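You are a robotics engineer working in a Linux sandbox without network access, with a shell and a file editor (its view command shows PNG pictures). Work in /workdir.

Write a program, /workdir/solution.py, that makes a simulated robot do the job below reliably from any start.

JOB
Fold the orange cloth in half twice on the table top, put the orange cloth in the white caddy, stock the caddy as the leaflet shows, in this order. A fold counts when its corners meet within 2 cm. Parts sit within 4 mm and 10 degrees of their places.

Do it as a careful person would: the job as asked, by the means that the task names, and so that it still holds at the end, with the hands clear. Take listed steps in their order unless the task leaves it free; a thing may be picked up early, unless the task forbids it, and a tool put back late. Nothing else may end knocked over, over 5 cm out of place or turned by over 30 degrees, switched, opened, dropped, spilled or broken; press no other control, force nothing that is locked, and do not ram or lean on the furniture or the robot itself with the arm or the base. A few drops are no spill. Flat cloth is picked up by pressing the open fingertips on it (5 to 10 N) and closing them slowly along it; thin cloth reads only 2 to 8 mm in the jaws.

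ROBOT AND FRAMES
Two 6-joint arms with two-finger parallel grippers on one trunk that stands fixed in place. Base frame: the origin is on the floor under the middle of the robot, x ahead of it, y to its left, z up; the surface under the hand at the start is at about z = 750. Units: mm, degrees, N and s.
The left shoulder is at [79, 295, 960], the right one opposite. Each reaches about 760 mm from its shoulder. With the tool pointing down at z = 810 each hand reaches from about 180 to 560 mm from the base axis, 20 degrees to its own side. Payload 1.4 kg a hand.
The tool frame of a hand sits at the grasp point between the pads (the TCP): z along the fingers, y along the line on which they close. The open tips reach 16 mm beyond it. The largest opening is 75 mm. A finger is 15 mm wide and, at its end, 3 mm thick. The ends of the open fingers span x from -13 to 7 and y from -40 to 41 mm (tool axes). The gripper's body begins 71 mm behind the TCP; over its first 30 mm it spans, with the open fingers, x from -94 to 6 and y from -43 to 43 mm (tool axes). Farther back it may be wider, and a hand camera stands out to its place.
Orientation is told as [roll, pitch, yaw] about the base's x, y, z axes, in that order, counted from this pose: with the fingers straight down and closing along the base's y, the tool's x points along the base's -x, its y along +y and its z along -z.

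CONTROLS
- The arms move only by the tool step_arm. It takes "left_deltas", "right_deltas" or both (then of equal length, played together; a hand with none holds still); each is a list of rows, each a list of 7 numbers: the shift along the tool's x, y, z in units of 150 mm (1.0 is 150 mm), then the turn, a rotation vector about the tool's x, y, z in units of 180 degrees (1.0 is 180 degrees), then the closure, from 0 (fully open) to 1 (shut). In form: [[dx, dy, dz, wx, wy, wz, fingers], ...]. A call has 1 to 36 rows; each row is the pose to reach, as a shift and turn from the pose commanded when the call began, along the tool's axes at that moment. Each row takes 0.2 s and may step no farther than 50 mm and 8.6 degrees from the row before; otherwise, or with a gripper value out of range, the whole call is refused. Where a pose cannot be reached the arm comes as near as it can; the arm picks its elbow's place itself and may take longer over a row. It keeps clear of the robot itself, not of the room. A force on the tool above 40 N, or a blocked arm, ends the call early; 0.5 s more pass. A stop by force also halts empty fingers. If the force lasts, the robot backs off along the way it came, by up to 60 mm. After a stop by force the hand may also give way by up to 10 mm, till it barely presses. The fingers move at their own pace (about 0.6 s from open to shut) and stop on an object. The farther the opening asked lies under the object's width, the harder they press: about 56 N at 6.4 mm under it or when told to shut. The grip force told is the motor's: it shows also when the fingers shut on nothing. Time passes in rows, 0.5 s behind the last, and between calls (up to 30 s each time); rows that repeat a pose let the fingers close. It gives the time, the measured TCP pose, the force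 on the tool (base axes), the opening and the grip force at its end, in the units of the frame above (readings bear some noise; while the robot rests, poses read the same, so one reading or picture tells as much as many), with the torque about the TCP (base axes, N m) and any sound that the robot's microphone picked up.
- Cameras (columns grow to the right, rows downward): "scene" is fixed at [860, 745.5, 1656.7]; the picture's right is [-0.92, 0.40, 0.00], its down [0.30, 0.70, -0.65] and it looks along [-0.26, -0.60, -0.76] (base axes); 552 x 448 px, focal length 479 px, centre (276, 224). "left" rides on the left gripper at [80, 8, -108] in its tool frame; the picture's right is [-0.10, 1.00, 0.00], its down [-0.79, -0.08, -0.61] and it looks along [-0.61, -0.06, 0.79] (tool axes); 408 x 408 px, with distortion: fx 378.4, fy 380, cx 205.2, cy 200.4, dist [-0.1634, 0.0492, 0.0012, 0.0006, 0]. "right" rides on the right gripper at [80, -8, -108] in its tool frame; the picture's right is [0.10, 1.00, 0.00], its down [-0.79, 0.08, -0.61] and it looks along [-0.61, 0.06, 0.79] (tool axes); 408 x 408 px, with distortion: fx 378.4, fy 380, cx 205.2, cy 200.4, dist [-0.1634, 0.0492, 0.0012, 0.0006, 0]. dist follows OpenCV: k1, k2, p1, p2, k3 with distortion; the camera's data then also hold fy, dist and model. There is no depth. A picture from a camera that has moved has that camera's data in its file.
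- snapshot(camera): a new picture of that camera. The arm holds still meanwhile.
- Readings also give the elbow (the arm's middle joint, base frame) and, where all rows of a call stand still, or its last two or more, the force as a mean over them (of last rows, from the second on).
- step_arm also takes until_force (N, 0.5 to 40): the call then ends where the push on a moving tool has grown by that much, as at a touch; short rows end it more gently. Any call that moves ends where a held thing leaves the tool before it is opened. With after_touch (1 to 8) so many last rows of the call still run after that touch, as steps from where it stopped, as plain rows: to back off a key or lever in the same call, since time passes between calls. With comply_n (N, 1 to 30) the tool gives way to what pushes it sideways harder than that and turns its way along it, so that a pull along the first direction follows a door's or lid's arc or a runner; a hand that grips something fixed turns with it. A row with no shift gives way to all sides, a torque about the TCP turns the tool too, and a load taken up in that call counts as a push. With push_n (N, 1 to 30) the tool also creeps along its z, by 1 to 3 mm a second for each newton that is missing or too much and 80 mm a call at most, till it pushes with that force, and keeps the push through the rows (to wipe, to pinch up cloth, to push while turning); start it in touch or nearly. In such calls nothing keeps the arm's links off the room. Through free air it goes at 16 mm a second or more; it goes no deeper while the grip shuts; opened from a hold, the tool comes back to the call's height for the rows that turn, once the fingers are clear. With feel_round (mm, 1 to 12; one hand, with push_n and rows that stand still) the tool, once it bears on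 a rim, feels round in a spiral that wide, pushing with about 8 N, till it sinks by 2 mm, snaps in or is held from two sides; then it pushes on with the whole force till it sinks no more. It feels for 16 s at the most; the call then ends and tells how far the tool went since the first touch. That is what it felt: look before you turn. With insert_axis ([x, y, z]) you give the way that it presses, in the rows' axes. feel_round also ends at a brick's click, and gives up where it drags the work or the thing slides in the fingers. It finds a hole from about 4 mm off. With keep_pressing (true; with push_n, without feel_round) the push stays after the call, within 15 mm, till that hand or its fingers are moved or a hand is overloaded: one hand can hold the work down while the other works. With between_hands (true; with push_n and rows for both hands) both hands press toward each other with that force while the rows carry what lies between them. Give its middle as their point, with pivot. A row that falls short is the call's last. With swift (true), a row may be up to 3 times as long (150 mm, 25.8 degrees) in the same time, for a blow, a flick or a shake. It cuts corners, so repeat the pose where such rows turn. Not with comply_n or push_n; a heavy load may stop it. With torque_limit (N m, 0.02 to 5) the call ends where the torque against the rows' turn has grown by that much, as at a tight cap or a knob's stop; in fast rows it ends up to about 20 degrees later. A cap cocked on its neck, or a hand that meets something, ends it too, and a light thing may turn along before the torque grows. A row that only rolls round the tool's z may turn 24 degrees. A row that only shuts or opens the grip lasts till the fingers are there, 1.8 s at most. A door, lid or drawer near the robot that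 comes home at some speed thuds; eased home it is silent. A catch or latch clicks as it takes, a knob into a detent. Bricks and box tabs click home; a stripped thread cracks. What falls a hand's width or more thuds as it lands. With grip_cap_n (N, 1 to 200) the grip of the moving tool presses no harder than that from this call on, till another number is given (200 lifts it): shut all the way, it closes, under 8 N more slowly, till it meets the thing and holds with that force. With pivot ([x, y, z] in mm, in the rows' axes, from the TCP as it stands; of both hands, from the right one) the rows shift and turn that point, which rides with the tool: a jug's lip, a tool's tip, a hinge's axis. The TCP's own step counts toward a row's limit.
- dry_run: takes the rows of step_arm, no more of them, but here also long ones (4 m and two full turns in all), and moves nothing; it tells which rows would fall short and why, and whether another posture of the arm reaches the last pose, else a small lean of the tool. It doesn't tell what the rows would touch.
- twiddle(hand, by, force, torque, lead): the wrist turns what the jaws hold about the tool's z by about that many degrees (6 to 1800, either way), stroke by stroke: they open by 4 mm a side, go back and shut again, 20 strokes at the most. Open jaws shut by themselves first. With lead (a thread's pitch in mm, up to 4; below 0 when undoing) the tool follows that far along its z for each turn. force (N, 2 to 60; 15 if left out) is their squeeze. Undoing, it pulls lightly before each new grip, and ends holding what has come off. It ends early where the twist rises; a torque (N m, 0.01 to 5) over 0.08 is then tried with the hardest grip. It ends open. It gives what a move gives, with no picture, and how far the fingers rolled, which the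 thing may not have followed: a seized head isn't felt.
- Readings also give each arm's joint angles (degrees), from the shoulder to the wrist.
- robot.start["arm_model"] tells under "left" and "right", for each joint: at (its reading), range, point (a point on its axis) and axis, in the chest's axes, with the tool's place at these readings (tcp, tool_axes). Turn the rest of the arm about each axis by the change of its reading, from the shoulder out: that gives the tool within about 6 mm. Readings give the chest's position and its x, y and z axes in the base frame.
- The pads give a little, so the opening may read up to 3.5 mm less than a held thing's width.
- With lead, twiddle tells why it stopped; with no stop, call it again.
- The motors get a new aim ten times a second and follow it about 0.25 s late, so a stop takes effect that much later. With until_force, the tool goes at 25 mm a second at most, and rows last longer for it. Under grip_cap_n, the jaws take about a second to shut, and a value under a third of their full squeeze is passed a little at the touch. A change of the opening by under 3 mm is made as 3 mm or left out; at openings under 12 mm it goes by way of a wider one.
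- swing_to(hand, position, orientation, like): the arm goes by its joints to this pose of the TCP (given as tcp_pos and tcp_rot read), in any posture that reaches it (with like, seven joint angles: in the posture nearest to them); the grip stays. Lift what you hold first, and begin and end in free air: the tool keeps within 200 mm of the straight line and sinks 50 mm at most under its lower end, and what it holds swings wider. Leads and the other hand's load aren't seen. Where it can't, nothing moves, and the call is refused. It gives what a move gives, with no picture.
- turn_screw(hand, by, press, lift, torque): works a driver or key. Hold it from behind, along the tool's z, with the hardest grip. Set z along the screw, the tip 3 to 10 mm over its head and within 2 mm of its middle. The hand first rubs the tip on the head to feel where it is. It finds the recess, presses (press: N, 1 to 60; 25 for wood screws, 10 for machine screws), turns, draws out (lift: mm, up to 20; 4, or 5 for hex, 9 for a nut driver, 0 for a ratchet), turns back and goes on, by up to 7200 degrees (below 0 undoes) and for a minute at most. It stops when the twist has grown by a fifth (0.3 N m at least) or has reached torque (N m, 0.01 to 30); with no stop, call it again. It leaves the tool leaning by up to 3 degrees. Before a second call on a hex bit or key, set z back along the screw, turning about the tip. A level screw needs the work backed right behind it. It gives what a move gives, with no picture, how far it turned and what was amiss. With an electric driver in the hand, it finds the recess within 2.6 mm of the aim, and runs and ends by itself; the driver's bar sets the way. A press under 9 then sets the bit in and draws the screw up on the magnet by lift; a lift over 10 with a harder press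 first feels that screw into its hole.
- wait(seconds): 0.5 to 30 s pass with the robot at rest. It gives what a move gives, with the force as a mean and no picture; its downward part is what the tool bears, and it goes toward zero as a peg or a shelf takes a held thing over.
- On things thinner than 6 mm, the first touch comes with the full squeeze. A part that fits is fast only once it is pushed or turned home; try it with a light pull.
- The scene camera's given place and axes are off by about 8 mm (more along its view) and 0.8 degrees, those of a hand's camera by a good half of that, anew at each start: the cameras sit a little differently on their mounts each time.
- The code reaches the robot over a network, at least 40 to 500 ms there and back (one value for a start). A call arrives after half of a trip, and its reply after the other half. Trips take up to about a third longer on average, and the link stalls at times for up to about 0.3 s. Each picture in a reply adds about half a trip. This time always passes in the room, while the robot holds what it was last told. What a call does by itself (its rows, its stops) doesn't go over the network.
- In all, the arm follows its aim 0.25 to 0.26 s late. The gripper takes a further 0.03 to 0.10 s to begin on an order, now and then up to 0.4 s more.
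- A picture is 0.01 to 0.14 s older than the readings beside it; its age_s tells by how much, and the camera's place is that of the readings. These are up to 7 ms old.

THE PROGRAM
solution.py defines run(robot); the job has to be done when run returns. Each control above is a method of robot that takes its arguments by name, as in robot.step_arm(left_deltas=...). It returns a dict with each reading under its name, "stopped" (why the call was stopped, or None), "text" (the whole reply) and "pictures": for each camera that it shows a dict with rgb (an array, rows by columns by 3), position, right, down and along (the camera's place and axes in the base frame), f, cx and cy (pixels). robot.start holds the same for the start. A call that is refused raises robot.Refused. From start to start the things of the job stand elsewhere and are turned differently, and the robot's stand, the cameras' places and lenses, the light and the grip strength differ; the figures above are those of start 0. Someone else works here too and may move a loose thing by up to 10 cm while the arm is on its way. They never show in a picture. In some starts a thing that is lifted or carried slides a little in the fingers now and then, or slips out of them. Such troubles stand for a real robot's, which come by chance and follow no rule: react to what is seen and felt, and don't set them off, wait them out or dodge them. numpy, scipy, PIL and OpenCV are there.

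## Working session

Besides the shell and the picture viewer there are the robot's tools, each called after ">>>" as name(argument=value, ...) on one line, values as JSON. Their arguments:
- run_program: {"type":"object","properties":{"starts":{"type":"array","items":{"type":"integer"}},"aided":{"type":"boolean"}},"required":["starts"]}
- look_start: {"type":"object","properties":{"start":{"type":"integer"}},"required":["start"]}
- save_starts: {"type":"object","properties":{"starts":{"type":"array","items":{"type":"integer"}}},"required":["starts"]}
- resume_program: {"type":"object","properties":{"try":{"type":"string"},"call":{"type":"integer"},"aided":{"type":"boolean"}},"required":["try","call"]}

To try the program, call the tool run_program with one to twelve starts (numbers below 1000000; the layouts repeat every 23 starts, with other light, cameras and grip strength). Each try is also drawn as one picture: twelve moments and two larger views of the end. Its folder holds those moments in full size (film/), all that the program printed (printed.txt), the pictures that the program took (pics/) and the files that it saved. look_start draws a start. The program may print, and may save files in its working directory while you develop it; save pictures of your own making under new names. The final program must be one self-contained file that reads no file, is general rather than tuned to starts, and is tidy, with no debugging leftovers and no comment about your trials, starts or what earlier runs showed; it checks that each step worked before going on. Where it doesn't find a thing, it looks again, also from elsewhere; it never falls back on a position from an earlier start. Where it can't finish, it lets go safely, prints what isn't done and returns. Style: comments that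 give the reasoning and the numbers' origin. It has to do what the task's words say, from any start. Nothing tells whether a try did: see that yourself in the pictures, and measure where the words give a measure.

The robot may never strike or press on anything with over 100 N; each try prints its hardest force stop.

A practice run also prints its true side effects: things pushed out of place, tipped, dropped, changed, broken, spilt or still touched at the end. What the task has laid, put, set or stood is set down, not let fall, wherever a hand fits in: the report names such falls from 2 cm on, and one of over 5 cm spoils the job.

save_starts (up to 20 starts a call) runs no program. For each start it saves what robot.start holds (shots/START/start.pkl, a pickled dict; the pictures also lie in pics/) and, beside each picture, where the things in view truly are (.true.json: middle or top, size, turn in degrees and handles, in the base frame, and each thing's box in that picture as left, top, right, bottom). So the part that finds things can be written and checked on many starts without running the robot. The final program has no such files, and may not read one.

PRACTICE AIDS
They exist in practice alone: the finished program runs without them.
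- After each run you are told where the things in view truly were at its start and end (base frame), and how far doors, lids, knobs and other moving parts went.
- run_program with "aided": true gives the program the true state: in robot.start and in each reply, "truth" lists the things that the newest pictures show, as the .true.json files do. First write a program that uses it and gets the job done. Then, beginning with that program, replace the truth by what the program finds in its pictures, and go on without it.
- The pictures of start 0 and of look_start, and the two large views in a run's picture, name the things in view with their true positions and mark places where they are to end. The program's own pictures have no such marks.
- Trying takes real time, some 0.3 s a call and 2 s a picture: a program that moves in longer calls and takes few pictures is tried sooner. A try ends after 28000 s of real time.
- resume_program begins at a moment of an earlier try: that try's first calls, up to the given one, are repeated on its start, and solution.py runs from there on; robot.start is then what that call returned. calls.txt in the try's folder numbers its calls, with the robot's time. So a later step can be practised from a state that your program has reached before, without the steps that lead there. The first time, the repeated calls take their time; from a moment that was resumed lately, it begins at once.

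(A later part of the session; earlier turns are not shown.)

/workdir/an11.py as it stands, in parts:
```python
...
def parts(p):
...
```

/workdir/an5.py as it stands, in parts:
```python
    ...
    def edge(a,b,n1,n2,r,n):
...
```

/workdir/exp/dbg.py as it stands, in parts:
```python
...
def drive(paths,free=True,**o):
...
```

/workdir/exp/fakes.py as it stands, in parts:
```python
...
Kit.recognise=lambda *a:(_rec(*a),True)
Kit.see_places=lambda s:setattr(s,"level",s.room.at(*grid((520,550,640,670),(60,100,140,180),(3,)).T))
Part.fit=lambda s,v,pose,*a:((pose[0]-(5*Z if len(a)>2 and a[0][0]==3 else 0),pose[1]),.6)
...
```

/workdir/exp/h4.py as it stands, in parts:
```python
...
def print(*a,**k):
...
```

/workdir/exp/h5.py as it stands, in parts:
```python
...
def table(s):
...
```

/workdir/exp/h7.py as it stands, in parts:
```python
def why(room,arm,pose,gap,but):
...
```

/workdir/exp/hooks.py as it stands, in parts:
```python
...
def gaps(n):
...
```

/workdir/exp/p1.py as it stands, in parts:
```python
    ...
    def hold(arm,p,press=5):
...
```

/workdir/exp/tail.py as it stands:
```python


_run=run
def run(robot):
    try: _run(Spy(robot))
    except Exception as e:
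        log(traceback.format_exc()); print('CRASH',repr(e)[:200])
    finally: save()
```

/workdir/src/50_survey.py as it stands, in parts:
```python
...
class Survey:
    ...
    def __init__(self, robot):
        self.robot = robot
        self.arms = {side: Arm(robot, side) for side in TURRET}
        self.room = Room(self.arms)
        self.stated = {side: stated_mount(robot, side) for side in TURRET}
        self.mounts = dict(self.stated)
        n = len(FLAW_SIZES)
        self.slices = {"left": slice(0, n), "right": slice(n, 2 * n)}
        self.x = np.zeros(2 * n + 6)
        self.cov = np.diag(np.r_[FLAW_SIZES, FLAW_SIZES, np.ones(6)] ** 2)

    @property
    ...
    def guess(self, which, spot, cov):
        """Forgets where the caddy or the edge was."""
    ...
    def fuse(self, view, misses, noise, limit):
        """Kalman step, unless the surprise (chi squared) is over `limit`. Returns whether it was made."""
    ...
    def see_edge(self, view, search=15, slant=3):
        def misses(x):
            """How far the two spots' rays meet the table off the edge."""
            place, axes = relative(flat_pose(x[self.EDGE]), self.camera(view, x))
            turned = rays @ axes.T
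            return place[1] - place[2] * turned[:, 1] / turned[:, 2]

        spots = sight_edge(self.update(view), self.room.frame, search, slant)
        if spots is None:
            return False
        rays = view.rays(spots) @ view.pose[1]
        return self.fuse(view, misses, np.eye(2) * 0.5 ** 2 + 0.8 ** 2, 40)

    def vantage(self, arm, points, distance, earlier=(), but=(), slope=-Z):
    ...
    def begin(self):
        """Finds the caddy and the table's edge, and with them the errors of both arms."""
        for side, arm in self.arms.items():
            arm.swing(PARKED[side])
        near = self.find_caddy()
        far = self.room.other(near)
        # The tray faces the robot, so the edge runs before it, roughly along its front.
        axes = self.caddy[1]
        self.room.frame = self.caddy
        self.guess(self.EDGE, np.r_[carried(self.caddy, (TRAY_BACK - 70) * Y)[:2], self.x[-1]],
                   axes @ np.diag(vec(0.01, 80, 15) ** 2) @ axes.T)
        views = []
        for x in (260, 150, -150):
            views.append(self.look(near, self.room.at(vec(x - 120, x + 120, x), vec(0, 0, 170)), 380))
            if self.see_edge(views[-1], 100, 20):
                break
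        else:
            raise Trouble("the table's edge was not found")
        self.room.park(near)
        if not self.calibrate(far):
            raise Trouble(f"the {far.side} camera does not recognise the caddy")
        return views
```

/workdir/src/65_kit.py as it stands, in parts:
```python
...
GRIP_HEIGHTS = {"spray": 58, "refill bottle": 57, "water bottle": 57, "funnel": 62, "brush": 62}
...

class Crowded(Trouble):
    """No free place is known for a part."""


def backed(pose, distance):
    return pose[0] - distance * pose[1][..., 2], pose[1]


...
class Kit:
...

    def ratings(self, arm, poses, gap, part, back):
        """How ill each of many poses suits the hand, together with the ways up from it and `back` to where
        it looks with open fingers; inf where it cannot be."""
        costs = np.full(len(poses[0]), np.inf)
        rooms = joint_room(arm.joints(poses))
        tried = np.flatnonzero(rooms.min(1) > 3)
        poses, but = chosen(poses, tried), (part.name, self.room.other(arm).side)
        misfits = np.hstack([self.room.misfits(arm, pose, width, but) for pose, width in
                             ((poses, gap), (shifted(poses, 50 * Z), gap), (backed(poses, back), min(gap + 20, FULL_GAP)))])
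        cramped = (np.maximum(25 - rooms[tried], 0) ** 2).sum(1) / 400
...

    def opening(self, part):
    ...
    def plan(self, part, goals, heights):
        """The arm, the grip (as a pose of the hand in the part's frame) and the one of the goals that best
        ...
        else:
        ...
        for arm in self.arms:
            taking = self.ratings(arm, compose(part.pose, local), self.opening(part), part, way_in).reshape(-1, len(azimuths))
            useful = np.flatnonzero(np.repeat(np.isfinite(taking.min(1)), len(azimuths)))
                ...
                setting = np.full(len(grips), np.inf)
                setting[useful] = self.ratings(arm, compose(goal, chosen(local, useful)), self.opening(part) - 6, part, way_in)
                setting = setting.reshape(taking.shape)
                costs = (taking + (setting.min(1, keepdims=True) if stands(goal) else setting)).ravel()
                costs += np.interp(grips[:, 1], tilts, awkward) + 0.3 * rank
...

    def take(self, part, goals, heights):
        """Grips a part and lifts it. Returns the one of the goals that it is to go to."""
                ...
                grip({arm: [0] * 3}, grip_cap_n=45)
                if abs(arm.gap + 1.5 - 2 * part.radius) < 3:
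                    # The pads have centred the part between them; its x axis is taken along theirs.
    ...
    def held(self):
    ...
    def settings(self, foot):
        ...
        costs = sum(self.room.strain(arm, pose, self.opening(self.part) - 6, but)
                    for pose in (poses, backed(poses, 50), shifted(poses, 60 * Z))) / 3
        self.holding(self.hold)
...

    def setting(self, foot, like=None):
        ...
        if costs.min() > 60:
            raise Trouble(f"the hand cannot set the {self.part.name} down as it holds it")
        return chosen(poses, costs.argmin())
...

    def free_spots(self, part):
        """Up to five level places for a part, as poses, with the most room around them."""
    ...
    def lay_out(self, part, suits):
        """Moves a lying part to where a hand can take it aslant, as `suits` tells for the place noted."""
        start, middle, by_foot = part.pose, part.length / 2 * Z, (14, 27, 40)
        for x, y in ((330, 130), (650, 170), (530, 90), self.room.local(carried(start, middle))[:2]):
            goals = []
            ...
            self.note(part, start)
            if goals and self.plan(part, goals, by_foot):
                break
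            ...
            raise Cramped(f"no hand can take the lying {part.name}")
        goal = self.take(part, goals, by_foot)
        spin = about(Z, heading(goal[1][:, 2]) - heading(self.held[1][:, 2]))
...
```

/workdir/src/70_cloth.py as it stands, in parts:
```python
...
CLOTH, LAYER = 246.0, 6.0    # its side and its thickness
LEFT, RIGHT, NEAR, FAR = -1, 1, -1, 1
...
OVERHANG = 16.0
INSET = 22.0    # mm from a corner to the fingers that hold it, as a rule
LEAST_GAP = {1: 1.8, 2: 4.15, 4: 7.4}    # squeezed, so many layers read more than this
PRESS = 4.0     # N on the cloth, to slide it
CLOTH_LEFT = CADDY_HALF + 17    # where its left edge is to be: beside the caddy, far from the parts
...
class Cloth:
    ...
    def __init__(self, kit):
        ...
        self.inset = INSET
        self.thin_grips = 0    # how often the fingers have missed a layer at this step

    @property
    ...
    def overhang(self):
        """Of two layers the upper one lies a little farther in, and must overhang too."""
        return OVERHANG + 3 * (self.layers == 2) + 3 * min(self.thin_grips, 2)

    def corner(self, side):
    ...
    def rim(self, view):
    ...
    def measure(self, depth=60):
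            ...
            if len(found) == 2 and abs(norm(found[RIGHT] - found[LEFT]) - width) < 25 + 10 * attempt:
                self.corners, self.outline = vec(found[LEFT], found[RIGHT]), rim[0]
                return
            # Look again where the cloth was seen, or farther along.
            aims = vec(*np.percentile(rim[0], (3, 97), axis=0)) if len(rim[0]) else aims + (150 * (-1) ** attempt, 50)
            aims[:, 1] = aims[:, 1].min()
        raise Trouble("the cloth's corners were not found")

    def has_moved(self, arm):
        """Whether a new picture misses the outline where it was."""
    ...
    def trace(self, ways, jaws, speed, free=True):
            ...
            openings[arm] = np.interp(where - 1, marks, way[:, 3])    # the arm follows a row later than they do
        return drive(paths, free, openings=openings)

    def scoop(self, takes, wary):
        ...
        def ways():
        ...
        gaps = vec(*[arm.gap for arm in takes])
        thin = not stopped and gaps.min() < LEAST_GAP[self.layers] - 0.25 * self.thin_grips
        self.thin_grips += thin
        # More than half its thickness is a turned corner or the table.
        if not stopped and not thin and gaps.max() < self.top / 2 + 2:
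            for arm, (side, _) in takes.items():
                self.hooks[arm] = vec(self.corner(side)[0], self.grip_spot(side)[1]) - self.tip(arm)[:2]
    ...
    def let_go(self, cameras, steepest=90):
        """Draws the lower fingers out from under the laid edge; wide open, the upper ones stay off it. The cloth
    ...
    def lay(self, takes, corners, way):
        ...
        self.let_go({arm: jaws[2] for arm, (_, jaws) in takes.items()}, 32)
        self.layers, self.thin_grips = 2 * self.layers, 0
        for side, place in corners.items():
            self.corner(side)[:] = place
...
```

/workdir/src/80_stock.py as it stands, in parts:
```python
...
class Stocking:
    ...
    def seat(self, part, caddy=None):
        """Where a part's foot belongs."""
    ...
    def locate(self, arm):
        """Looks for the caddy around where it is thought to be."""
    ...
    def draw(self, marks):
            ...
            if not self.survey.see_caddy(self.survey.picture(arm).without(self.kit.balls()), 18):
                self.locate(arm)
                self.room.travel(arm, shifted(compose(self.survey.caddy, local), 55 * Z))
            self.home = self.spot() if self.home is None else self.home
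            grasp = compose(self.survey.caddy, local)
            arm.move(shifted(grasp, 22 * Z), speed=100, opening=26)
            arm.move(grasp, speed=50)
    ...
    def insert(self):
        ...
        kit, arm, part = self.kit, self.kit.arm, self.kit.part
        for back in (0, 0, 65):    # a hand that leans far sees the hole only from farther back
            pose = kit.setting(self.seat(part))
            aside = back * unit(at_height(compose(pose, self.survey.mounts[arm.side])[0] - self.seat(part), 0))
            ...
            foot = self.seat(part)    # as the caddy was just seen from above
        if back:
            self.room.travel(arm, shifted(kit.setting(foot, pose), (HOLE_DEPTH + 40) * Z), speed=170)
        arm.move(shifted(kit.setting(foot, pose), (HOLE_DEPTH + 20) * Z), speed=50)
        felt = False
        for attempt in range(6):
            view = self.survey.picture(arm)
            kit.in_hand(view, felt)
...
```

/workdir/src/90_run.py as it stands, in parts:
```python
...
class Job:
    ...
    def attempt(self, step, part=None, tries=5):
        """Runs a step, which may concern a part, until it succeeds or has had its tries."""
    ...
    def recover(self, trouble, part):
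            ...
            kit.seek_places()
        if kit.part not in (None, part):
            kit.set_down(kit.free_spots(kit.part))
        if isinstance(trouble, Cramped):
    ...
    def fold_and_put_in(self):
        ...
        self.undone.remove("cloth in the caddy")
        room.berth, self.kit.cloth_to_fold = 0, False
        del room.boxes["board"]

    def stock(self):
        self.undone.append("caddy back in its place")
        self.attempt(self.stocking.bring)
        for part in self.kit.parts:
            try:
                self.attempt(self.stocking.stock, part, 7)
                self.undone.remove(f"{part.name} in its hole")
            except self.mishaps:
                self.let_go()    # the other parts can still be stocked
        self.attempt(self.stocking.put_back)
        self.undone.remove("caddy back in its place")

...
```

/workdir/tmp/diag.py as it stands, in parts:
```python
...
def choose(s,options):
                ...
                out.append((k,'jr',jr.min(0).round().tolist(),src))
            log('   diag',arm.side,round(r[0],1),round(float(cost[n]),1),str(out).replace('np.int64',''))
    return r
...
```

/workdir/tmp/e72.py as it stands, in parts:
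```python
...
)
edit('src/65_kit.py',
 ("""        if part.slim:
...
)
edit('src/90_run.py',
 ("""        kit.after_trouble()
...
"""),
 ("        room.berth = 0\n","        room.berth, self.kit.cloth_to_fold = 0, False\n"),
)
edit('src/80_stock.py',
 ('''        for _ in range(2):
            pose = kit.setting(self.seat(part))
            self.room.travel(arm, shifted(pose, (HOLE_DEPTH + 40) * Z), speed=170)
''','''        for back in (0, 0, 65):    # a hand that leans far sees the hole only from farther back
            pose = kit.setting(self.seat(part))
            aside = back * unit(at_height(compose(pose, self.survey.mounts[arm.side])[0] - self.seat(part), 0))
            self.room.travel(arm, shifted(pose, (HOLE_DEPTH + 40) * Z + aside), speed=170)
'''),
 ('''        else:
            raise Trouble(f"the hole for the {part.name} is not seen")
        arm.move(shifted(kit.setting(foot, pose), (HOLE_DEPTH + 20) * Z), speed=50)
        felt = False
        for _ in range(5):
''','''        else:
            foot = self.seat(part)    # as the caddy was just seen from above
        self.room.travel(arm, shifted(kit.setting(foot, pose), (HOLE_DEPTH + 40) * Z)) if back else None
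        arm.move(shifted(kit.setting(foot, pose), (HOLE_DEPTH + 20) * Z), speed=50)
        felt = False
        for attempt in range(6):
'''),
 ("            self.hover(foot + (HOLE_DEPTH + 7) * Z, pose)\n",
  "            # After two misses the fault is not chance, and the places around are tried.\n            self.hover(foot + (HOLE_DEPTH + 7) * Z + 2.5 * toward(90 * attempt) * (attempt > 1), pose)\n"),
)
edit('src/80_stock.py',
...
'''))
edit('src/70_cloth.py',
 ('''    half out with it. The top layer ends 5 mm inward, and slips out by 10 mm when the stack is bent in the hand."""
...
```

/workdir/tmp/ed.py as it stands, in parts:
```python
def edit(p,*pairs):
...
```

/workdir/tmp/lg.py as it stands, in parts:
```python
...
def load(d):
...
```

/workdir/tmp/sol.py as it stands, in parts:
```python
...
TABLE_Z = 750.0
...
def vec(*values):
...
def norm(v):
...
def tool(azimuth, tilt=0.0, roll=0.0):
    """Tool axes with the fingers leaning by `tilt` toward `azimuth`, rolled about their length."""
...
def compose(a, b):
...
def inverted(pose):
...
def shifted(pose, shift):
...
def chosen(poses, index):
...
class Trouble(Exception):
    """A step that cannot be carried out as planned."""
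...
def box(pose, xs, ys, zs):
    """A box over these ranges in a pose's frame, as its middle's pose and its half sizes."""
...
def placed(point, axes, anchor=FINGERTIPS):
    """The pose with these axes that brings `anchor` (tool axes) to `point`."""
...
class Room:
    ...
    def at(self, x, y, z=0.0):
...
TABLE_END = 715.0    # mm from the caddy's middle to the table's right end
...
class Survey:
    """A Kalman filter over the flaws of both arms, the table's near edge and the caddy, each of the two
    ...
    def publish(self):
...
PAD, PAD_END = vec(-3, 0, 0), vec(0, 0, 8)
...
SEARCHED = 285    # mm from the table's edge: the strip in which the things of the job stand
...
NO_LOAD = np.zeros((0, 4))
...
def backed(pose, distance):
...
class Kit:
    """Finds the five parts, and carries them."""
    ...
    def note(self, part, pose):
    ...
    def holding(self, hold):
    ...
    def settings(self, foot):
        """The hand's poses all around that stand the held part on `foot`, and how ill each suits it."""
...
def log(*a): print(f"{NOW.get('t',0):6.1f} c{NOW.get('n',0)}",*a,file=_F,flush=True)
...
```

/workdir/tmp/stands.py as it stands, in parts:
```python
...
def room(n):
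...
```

```bash
cd /workdir; cat > tmp/e7.py <<'E'
from lg import *
D=load('065_start2590')
class R: start=D['start']
S=Survey(R); e=D['pics'][49]; S.x=e['x'].copy(); S.mounts=D['mounts']; S.room.frame=e['frame']; S.publish(); del S.room.boxes['unknown']
kit=Kit(S); room=S.room
frame=room.frame
room.boxes["behind"] = [box(frame, (190, TABLE_END), (SEARCHED, 900), (0, 75)),box(frame, (190, TABLE_END), (400, 900), (0, 135)),box(frame, (-600, 190), (370, 900), (0, 300))]
for p,(x,y,z) in zip(kit.parts[1:],((473,103,6),(603,148,0),(451,231,3),(554,203,6))): kit.note(p,(room.at(x,y,z),np.eye(3)))
exec(open('/workdir/exp/h7.py').read().split('def cc')[0])
arm=S.arms['right']; kit.arm,kit.part=arm,kit.parts[0]
for tilt in (13,10,5,0,-13,-10,-5):
    kit.holding(inverted(placed(58*Z,tool(0,tilt),PAD)))
    poses,costs=kit.settings(room.at(382,236,4)); i=costs.argmin(); p=chosen(poses,i)
    arm.load=NO_LOAD
    print(tilt,kit.hold[0],round(costs.min(),1),(costs<20).sum(),why(room,arm,p,43,()),why(room,arm,backed(p,50),43,()),why(room,arm,shifted(p,60*Z),43,()))
E
cd tmp; python e7.py | sed 's/np.int64//g'
```

```text
Traceback (most recent call last):
  File "/workdir/tmp/e7.py", line 4, in <module>
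    S=Survey(R); e=D['pics'][49]; S.x=e['x'].copy(); S.mounts=D['mounts']; S.room.frame=e['frame']; S.publish(); del S.room.boxes['unknown']
  File "/workdir/tmp/lib.py", line 929, in __init__
    self.arms = {side: Arm(robot, side) for side in TURRET}
                       ~~~^^^^^^^^^^^^^
  File "/workdir/tmp/lib.py", line 225, in __init__
    self.take(robot.start)
    ~~~~~~~~~^^^^^^^^^^^^^
  File "/workdir/tmp/lib.py", line 231, in take
    self.reading = vec(*get("tcp_pos")), from_rpy(get("tcp_rot"))
                        ~~~^^^^^^^^^^^
  File "/workdir/tmp/lib.py", line 230, in get
    return reply[f"{self.side}_{name}"]
           ~~~~~^^^^^^^^^^^^^^^^^^^^^^^
TypeError: list indices must be integers or slices, not str
```

View /workdir/tmp/a.png

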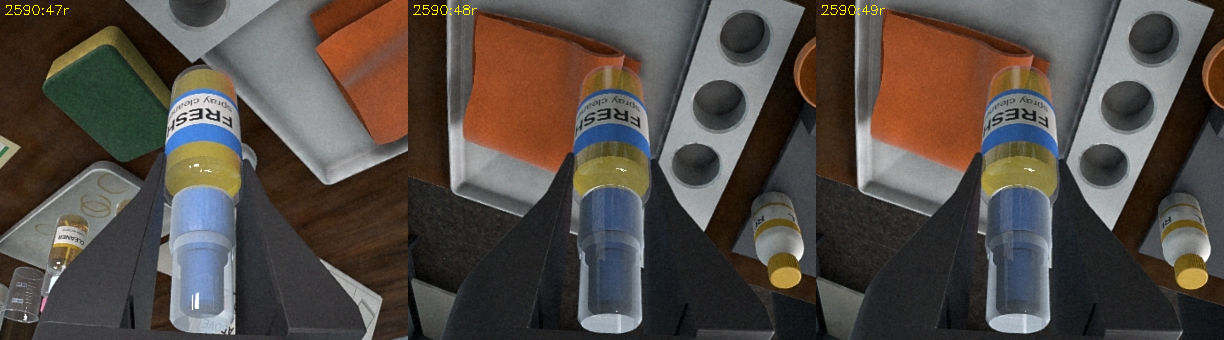

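```bash
cd /workdir; sed -i "s|class R: start=D\['start'\]|class R: start=pickle.load(open('/workdir/shots/14/start.pkl','rb'))|" tmp/e7.py; cd tmp; python e7.py | sed 's/np.int64//g'
```

```text
13 [10.   0.  56.5] 0.1 50 {'joint': ((2), 27), 'caddy': (2, 9)} {'joint': ((3), 21)} {'joint': ((2), 14)}
10 [ 7.1  0.  57.1] 12.1 22 {'joint': ((2), 19), 'caddy': (2, 9)} {'joint': ((3), 16)} {'joint': ((2), 0)}
5 [ 2.1  0.  57.8] 25.4 0 {'joint': ((5), 6), 'caddy': (2, 9)} {'joint': ((3), 1)} {'joint': ((3), -1)}
0 [-3.  0. 58.] 1.0 14 {'joint': ((5), 8)} {'joint': ((5), 8)} {'joint': ((3), 5)}
-13 [-16.    0.   56.5] 0.1 20 {'joint': ((5), 21)} {'joint': ((3), 12)} {'joint': ((3), 10)}
-10 [-13.1   0.   57.1] 0.1 19 {'joint': ((3), 19)} {'joint': ((3), 9)} {'joint': ((3), 6)}
-5 [-8.1  0.  57.8] 0.2 16 {'joint': ((5), 19)} {'joint': ((3), 9)} {'joint': ((3), 6)}
```

```bash
cd /workdir; cat > tmp/f5.py <<'E'
import sys,re,glob,numpy as np
np.set_printoptions(suppress=True,linewidth=220,precision=0)
def T(l): return np.array([[float(x) for x in c.split(',')] for c in l.split(' T ')[-1].split()[:4]])
A=[]
for d in sorted(sum([glob.glob(f'/workdir/runs/{r}_start*') for r in sys.argv[1:]],[])):
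    L=[l.replace('array','') for l in open(d+'/log.txt')]
    i_in=[i for i,l in enumerate(L) if 'STATE in' in l]
    f2=[i for i,l in enumerate(L) if '@@ F2' in l]
    if not i_in or not f2: continue
    sc=max(i for i in range(i_in[0]) if 'STATE scooped' in L[i]); me=max(i for i in range(sc) if '## measure' in L[i]); m2=max(i for i in range(f2[0]) if '## measure' in L[i])
    s=[T(L[i]) for i in (m2,me,sc,i_in[0])]
    left=s[0][:,0].mean()<280
    o=[3,0,1,2] if left else [2,1,0,3]
    m=np.array((1 if left else -1,1))
    rel=[((t[o]-t[o[1:3]].mean(0))[:,:2]*m) for t in s]
    A.append(rel)
    jaws=re.findall(r'\[([^\[\]()]*)\]',L[max(i for i in range(sc) if '## scoop' in L[i])])[0]
    f=lambda r:' '.join('%3.0f,%3.0f'%tuple(p) for p in r)
    mx=lambda r:max(np.linalg.norm(a-b) for a in r for b in r)
    print(d[-4:],f(rel[0]),'|',f(rel[2]-rel[1]),'|',f(rel[3]-rel[2]),'|',f(rel[3]),'| %2.0f %2.0f %2.0f'%(mx(rel[0]),mx(rel[1]),mx(rel[3])),jaws)
A=np.array(A)
for n,a in (('F2',A[:,0]),('drag',A[:,1]-A[:,0]),('scoop',A[:,2]-A[:,1]),('lay',A[:,3]-A[:,2]),('put',A[:,3]-A[:,0]),('end',A[:,3])): print(n,a.mean(0).ravel(),a.std(0).ravel())
E
python tmp/f5.py 062 063 064 065
```

```text
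2555  -4,  1   0,  2   0, -2   4, -4 |   3,-10   0, -0   0,  0  -1,  0 |   2,  9   1,  2  -1, -2   4, -9 |   1,  0   1,  3  -1, -3   9,-13 |  9 12 18  50., -20.,   1.
2557  -3,  0  -1, -0   1,  0   3,  4 |   0, -4   2,  0  -2,  0   2, -2 |   2,  4  -0,  2   0, -2   2,-10 |   0, -1   0,  1   0, -1   9, -9 |  7  8 13  50., -10.,   1.
2559   2,  0   2,  6  -2, -6  -4,  2 |   4, -2   2, -0  -2,  0  -2,  2 |   0, -6  -0, -2   0,  2   4,  0 |   6, -7   2,  3  -2, -3  -2,  3 | 11 11 13 45.,  0., -1.
2560  -4,  4  -3,  4   3, -4  -1,  4 |   4, -8   0, -2   0,  2   2, -0 |   4,  4   1,  4  -1, -4   3, -8 |   4,  0  -2,  6   2, -6   8, -8 | 11 10 16  50., -30.,   1.
2565  -4, -3   2,  0  -2,  0   5, -7 |   5,  0   2, -1  -2,  1   0,  5 |   8, -1   0,  1   0, -1   3, -8 |   9, -4   4,  0  -4,  0   9,-11 | 10 11 17  45., -10.,   1.
2566  -8, 16  -6, 10   6,-10   8, -2 |   4,-10   1, -4  -1,  4   1, -1 |  -2,  8  -2,  5   2, -5   4, -6 |  -6, 14  -7, 12   7,-12  14,-10 | 30 30 31 40., 10.,  1.
2569  -1,  6  -1,  4   1, -4  -6, 18 |   2, -4   2, -0  -2,  0  -2, -4 |  -2,  3  -0,  3   0, -3   2, -3 |   0,  6   0,  6  -0, -6  -6, 12 | 22 22 18  50., -10.,   1.
2574  -6, 10  -6, 12   6,-12   6, -4 |   2, -8   1, -4  -1,  4   0, -1 |   2, -2  -2,  4   2, -4   6, -8 |  -2,  0  -6, 12   6,-12  12,-13 | 25 25 31 40.,  0.,  1.
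2583  -4, -8  -1, -2   1,  2  -2,  4 |   4, -4  -0, -2   0,  2   4, -2 |  19,  0   0,  1   0, -1   3,-13 |  18,-14  -2, -2   2,  2   7,-14 | 12 13 23  50., -30.,   1.
2585   0,  0  -0, -0   0,  0  -6,  8 |   3, -2   1,  0  -1, -0   3, -2 |   9, -0   1,  2  -1, -2   2, -6 |  12, -2   2,  2  -2, -2  -4, -2 | 10 12 16  50., -30.,   1.
2586  -5, -3   0, -6   0,  6   8,  3 |   3, -8   0, -0   0,  0   3, -2 |   4,  1   2,  1  -2, -1   2, -6 |   2,-10   0, -6  -0,  6  14, -8 | 14 16 20  50., -20.,   1.
2590  -3,  8  -1,  6   1, -6  -5, 10 |   6, -7   2, -2  -2,  2   0, -1 |  -1,  6   0,  2   0, -2   4, -6 |   2,  7   0,  6  -0, -6  -0,  2 | 16 16 13  50., -20.,   1.
2591  -4,  6  -4,  6   4, -6  -0, 17 |   2, -2   1, -0  -1,  0   4, -6 |   4,  1   1,  1  -1, -1   4, -9 |   2,  4  -2,  6   2, -6   8,  2 | 23 23 13  50., -20.,   1.
2597   7,  0   8, -4  -8,  4  -2,  8 |   6, -3   2,  2  -2, -2   2, -5 |  -4,  5   0,  0  -0,  0   0, -5 |  10,  2  12, -3 -12,  3   0, -4 | 18 21 24  40., -10.,   1.
F2 [-3.  3. -1.  2.  1. -2.  0.  4.] [4. 6. 3. 5. 3. 5. 5. 7.]
drag [ 0. -0.  0. -0. -0.  0.  1. -1.] [1. 0. 1. 0. 1. 0. 2. 1.]
scoop [ 3. -5.  1. -1. -1.  1.  1. -1.] [1. 3. 1. 2. 1. 2. 2. 3.]
lay [ 3.  2.  0.  2.  0. -2.  3. -7.] [6. 4. 1. 2. 1. 2. 1. 3.]
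put [ 7. -3.  1.  1. -1. -1.  5. -9.] [5. 3. 1. 1. 1. 1. 2. 4.]
end [ 4. -0.  0.  3. -0. -3.  6. -5.] [6. 7. 4. 5. 4. 5. 6. 7.]
```

```bash
cd /workdir/tmp; cat ed.py; cat > p1.py <<'E'
from ed import edit
edit('src/50_survey.py',
('''        self.x = np.zeros(2 * n + 6)
''','''        self.x = np.zeros(2 * n + 6)
        self.doubts = 0    # sightings of the edge in a row that did not fit
'''),
('''        return self.fuse(view, misses, np.eye(2) * 0.5 ** 2 + 0.8 ** 2, 40)
''','''        noise = np.eye(2) * 0.5 ** 2 + 0.8 ** 2
        self.doubts = 0 if self.fuse(view, misses, noise, 40) else self.doubts + 1
        if self.doubts == 2:    # then it is the edge's supposed place that is wrong
            axes = self.room.frame[1]
            self.guess(self.EDGE, self.x[self.EDGE], axes @ np.diag(vec(0.01, 15, 1) ** 2) @ axes.T)
            self.doubts = int(not self.fuse(view, misses, noise, 40))
        return not self.doubts
'''),
('''            raise Trouble(f"the {far.side} camera does not recognise the caddy")
        return views
''','''            raise Trouble(f"the {far.side} camera does not recognise the caddy")
'''))
edit('src/70_cloth.py',
('''        self.thin_grips = 0    # how often the fingers have missed a layer at this step
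''','''        self.thin_grips = self.thick_grips = 0    # how often, at this step, a layer was missed or the edge curled
'''),
('''        return OVERHANG + 3 * (self.layers == 2) + 3 * min(self.thin_grips, 2)
''','''        return OVERHANG + 3 * (self.layers == 2) + 3 * np.clip(self.thin_grips - self.thick_grips, -1, 2)
'''),
('''        return drive(paths, free, openings=openings)
''','''        stopped = drive(paths, free, openings=openings)
        if stopped and "left the tool" in stopped:    # the cloth has only brushed both fingers in passing
            stopped = drive({arm: path[-1:] for arm, path in paths.items()}, free, openings={arm: way[-1:, 3] for arm, way in ways.items()})
        return stopped
'''),
('''        thin = not stopped and gaps.min() < LEAST_GAP[self.layers] - 0.25 * self.thin_grips
        self.thin_grips += thin
        # More than half its thickness is a turned corner or the table.
        if not stopped and not thin and gaps.max() < self.top / 2 + 2:
''','''        thin = not stopped and gaps.min() < GAPS[self.layers][0] - 0.25 * self.thin_grips
        thick = not stopped and gaps.max() > GAPS[self.layers][1] + 0.4 * self.thick_grips
        self.thin_grips, self.thick_grips = self.thin_grips + thin, self.thick_grips + thick
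        if not (stopped or thin or thick):
'''),
('''LEAST_GAP = {1: 1.8, 2: 4.15, 4: 7.4}    # squeezed, so many layers read more than this
''','''# What so many layers read when squeezed. Less means a missed layer, more a curled edge or the table.
GAPS = {1: (1.8, 5), 2: (4.15, 6.8), 4: (7.4, 14)}
'''),
('''        self.layers, self.thin_grips = 2 * self.layers, 0
''','''        self.layers, self.thin_grips, self.thick_grips = 2 * self.layers, 0, 0
'''),
('''                self.corners, self.outline = vec(found[LEFT], found[RIGHT]), rim[0]
                return
''','''                self.corners, self.outline = vec(found[LEFT], found[RIGHT]), rim[0]
                for corner in self.corners:
                    # A corner that hangs down seems to be at the edge. The far edge tells how much is missing.
                    far = rim[0][(rim[1][:, 1] > 0.8) & (abs(rim[0][:, 0] - corner[0]) < 70), 1]
                    if corner[1] < 8 and len(far) > 20 and far.max() - CLOTH / min(self.layers, 2) < corner[1] - 25:
                        corner[1] = far.max() - CLOTH / min(self.layers, 2)
                return
'''))
edit('src/65_kit.py',
('''class Crowded(Trouble):
    """No free place is known for a part."""
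''','''class Crowded(Trouble):
    """No free place is known for a part."""


class Awkward(Trouble):
    """A part cannot be brought to its goal as it is held."""
'''),
('''    def ratings(self, arm, poses, gap, part, back):
        """How ill each of many poses suits the hand, together with the ways up from it and `back` to where''',
'''    def ratings(self, arm, poses, gap, part, up, back):
        """How ill each of many poses suits the hand, together with the ways `up` from it and `back` to where'''),
('(shifted(poses, 50 * Z), gap), (backed','(shifted(poses, up * Z), gap), (backed'),
('self.opening(part), part, way_in).reshape','self.opening(part), part, 45, way_in).reshape'),
('''self.ratings(arm, compose(goal, chosen(local, useful)), self.opening(part) - 6, part, way_in)
''','''self.ratings(arm, compose(goal, chosen(local, useful)), self.opening(part) - 6, part,
                                               45 + goal[0][2] - TABLE_Z + 20 * (heights == (GRIP_HEIGHTS[part.name],)), way_in)
'''),
('if abs(arm.gap + 1.5 - 2 * part.radius) < 3:','if -7 < arm.gap - 2 * part.radius < 1.5:    # the pads give, and the spray is thinner beside its label'),
('shifted(poses, 60 * Z))) / 3','shifted(poses, 50 * Z))) / 3'),
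('raise Trouble(f"the hand cannot set the {self.part.name} down as it holds it")','raise Awkward(f"the hand cannot set the {self.part.name} down as it holds it")'),
('''        start, middle, by_foot = part.pose, part.length / 2 * Z, (14, 27, 40)
        for x, y in ((330, 130), (650, 170), (530, 90), self''','''        start, middle = part.pose, part.length / 2 * Z
        flanks = [height for height in (14, 27, 40, 54) if np.interp(height, part.heights, part.radii) > part.radius - 2.5]
        for x, y in ((330, 130), (260, 100), (650, 170), (530, 90), (70, 90), self'''),
('if goals and self.plan(part, goals, by_foot):','if goals and self.plan(part, goals, flanks):'),
('goal = self.take(part, goals, by_foot)','goal = self.take(part, goals, flanks)'),
)
edit('src/65_kit.py',
('''                                               45 + goal[0][2] - TABLE_Z + 20 * (heights == (GRIP_HEIGHTS[part.name],)), way_in)''',
'''                                               70 if part.upright else 45, way_in)'''))
edit('src/80_stock.py',
('''        for back in (0, 0, 65):    # a hand that leans far sees the hole only from farther back
            pose''','''        for back in (0, 65, 0):    # a hand that leans far sees the hole only from farther back
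            pose'''),
('''                break
            self.locate(arm)
        else:
            foot = self.seat(part)    # as the caddy was just seen from above
''','''                break
            if back:
                self.locate(arm)
        else:
            foot = self.seat(part)    # as the caddy was just seen from above
'''))
edit('src/90_run.py',
('''        if kit.part not in (None, part):
''','''        if kit.part is not None and (kit.part is not part or isinstance(trouble, Awkward)):
'''),
('''        room.berth, self.kit.cloth_to_fold = 0, False
        del room.boxes["board"]

    def stock(self):
        self.undone.append("caddy back in its place")
        self.attempt(self.stocking.bring)
        for part in self.kit.parts:
            try:
                self.attempt(self.stocking.stock, part, 7)
                self.undone.remove(f"{part.name} in its hole")
            except self.mishaps:
                self.let_go()    # the other parts can still be stocked
        self.attempt(self.stocking.put_back)
''','''        room.berth = 0
        del room.boxes["board"]

    def each(self, step, parts, tries):
        """Runs a step for each part. Those that fail have a second turn, when the others are out of their way."""
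        for _ in range(2):
            failed = []
            for part in parts:
                try:
                    self.attempt(step, part, tries)
                except self.mishaps:
                    failed.append(part)
                    self.let_go()
            parts = failed if len(failed) < len(parts) else []

    def stock(self):
        kit = self.kit
        # Until the caddy is drawn there, the cloth's place gives room to turn a lying bottle round.
        kit.cloth_is_gone()
        self.each(kit.clear, [part for part in kit.parts[::-1] if not part.slim and not part.upright], 4)
        self.undone.append("caddy back in its place")
        self.attempt(self.stocking.bring)
        self.each(self.stocking.stock, kit.parts, 6)
        self.undone = [step for step in self.undone if step not in [f"{part.name} in its hole" for part in kit.seated]]
        self.attempt(self.stocking.put_back)
'''))
edit('src/65_kit.py',
('''    def free_spots(self, part):''','''    def cloth_is_gone(self):
        """Where its right edge lay, the table is bare and level."""
        self.cloth_to_fold = False
        self.level = np.vstack([self.level, self.room.at(385, np.arange(40, 250, 10))])

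    def free_spots(self, part):'''))
E
python p1.py; cd ..; grep -n "LEAST_GAP\|thin_grips\|return views" exp/hooks.py exp/dbg.py exp/fakes.py exp/r1.py src/*.py | cut -c1-120
sed -i 's/grid((520,550,640,670),(60,100,140,180),(3,))/grid((500,520,540,630,650,670),(60,80,100,120,140,160,200,220),(3,))/' exp/fakes.py
./mk.sh exp/j1.py; time (python fake.py 7 9 10 11 > tmp/x1 2>&1 & python fake.py 14 15 21 5 > tmp/x2 2>&1; wait); cat tmp/x1 tmp/x2 | sed 's/\[[0-9, ]*\]//g' | cut -c1-600
```

```text
def edit(p,*pairs):
    p='/workdir/'+p; s=open(p).read()
    for a,b in pairs:
        assert a in s,(p,a[:60]); s=s.replace(a,b)
    open(p,'w').write(s)
def between(p,a,b,new):
    p='/workdir/'+p; s=open(p).read(); i=s.index(a); j=s.index(b,i) if b else len(s); open(p,'w').write(s[:i]+new+s[j:])
src/70_cloth.py:93:        self.thin_grips = self.thick_grips = 0    # how often, at this step, a layer was missed or th
src/70_cloth.py:102:        return OVERHANG + 3 * (self.layers == 2) + 3 * np.clip(self.thin_grips - self.thick_grips, -
src/70_cloth.py:338:        thin = not stopped and gaps.min() < GAPS[self.layers][0] - 0.25 * self.thin_grips
src/70_cloth.py:340:        self.thin_grips, self.thick_grips = self.thin_grips + thin, self.thick_grips + thick
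src/70_cloth.py:435:        self.layers, self.thin_grips, self.thick_grips = 2 * self.layers, 0, 0
found 12| clear 35| s 2.7 2.7 s 5.4 s 10.8 in 0  254| drawn 337| spr 386| ref 413| wat 440| fun 467| bru 496| back [ 0. -0.  0.]  520| The job is done.
7 time 527 cpu 19.2
found 14| clear 14| s 2.7 2.7 s 5.4 s 10.8 in 0  226| drawn 303| spr 336| ref 364| wat 397| fun 447| bru 476| back [-0.  0.  0.]  504| The job is done.
9 time 508 cpu 17.8
found 13| clear 39| s 2.7 2.7 s 5.4 s 10.8 in 0  262| drawn 341| spr 392| ref 420| wat 465| [Trouble: the right arm cannot reach [389.  81. 872.]] [Trouble: the right arm cannot reach [395.  80. 870.]] [Trouble: the right arm cannot reach [396.  79. 868.]] [Trouble: the right arm cannot reach [396.  79. 868.]] [Trouble: the right arm cannot reach [395.  79. 868.]] [Trouble: the right arm cannot reach [395.  79. 868.]] bru 688| fun 730| back [ 0.  0. -0.]  754| The job is done.
10 time 757 cpu 21.9
found 14| clear 35| s 2.7 2.7 s 5.4 s 10.8 in 0  245| drawn 328| spr 355| ref 388| wat 418| fun 449| bru 483| back [ 0. -0. -0.]  511| The job is done.
11 time 514 cpu 18.6
found 13| clear 44| s 2.7 2.7 s 5.4 s 10.8 in 0  268| drawn 352| spr 378| ref 411| wat 463| fun 492| bru 527| back [ 0. -0.  0.]  549| The job is done.
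14 time 553 cpu 20.2
found 14| clear 40| s 2.7 2.7 s 5.4 s 10.8 in 0  252| [Trouble: no hand can take the lying spray] [Trouble: no hand can take the lying spray] [Trouble: no room can be made around the spray] [Trouble: no hand can take the lying spray] [Trouble: no hand can take the lying spray] [Trouble: no room can be made around the spray] [Trouble: no hand can take the lying spray] [Trouble: no room can be made around the spray] drawn 352| [Trouble: no hand can take the lying spray] [Trouble: no room can be made around the spray] [Trouble: no hand can take the lying spray] [Trouble: no room can be made aroun
15 time 683 cpu 132.2
found 14| clear 41| s 2.7 2.7 s 5.4 s 10.8 in 0  279| drawn 333| spr 361| ref 389| wat 437| fun 462| bru 490| back [-0. -0.  0.]  513| The job is done.
21 time 516 cpu 11.8
found 12| clear 66| s 2.7 2.7 s 5.4 s 10.8 in 0  291| drawn 315| spr 343| ref 370| wat 397| fun 426| bru 457| back [-0.  0. -0.]  480| The job is done.
5 time 487 cpu 12.8
real	2m58.109s
user	4m4.171s
sys	0m11.559s
```

```bash
cd /workdir; wc -l src/*.py; cat mk.sh; ls exp runs | head -120
```

```text
   172 src/10_geometry.py
   216 src/20_arm.py
   194 src/25_shape.py
   150 src/30_view.py
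   132 src/40_caddy.py
   264 src/50_survey.py
   244 src/60_parts.py
   429 src/65_kit.py
   604 src/70_cloth.py
   247 src/80_stock.py
   117 src/90_run.py
  2769 total
#!/bin/bash
# mk.sh [exp/file.py] : tmp/sol.py = all modules + debug helpers (+ experiment); tmp/lib.py = modules alone
cat src/*.py > tmp/lib.py
cat src/*.py exp/dbg.py exp/hooks.py $@ exp/tail.py > tmp/sol.py
exp:
b1.py
base0.py
base1.py
c2.py
cl.py
common.py
d1.py
dbg.py
e1.py
e10.py
e11.py
e12.py
e13.py
e14.py
e2.py
e3.py
e4.py
e5.py
e6.py
e7.py
e8.py
e9.py
f1.py
fakes.py
h1.py
h2.py
h3.py
h4.py
h5.py
h6.py
h7.py
hooks.py
j1.py
lv.py
nostock.py
o1.py
p1.py
r1.py
r2.py
r3.py
s1.py
tail.py
v.py

runs:
003_start20
004_start0
005_start0
006_start0
007_start1
007_start17
007_start2
008_start12
008_start19
008_start2
008_start21
008_start3
009_start1
009_start17
009_start2
009_start3
009_start9
010_start17
010_start18
010_start2
011_start1
011_start18
011_start19
011_start2
011_start8
011_start9
012_start0
012_start1
012_start12
012_start18
012_start19
012_start2
012_start8
012_start9
013_start0
013_start1
013_start12
013_start18
013_start19
013_start2
013_start8
013_start9
014_start100
014_start123
014_start146
014_start169
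014_start31
014_start54
014_start77
014_start8
015_start100
015_start123
015_start31
015_start54
015_start77
015_start8
016_start31
016_start54
016_start77
016_start8
017_start100
017_start123
017_start31
017_start54
017_start77
017_start8
018_start17
018_start19
018_start21
018_start3
018_start8
018_start9
019_start17
019_start6
```

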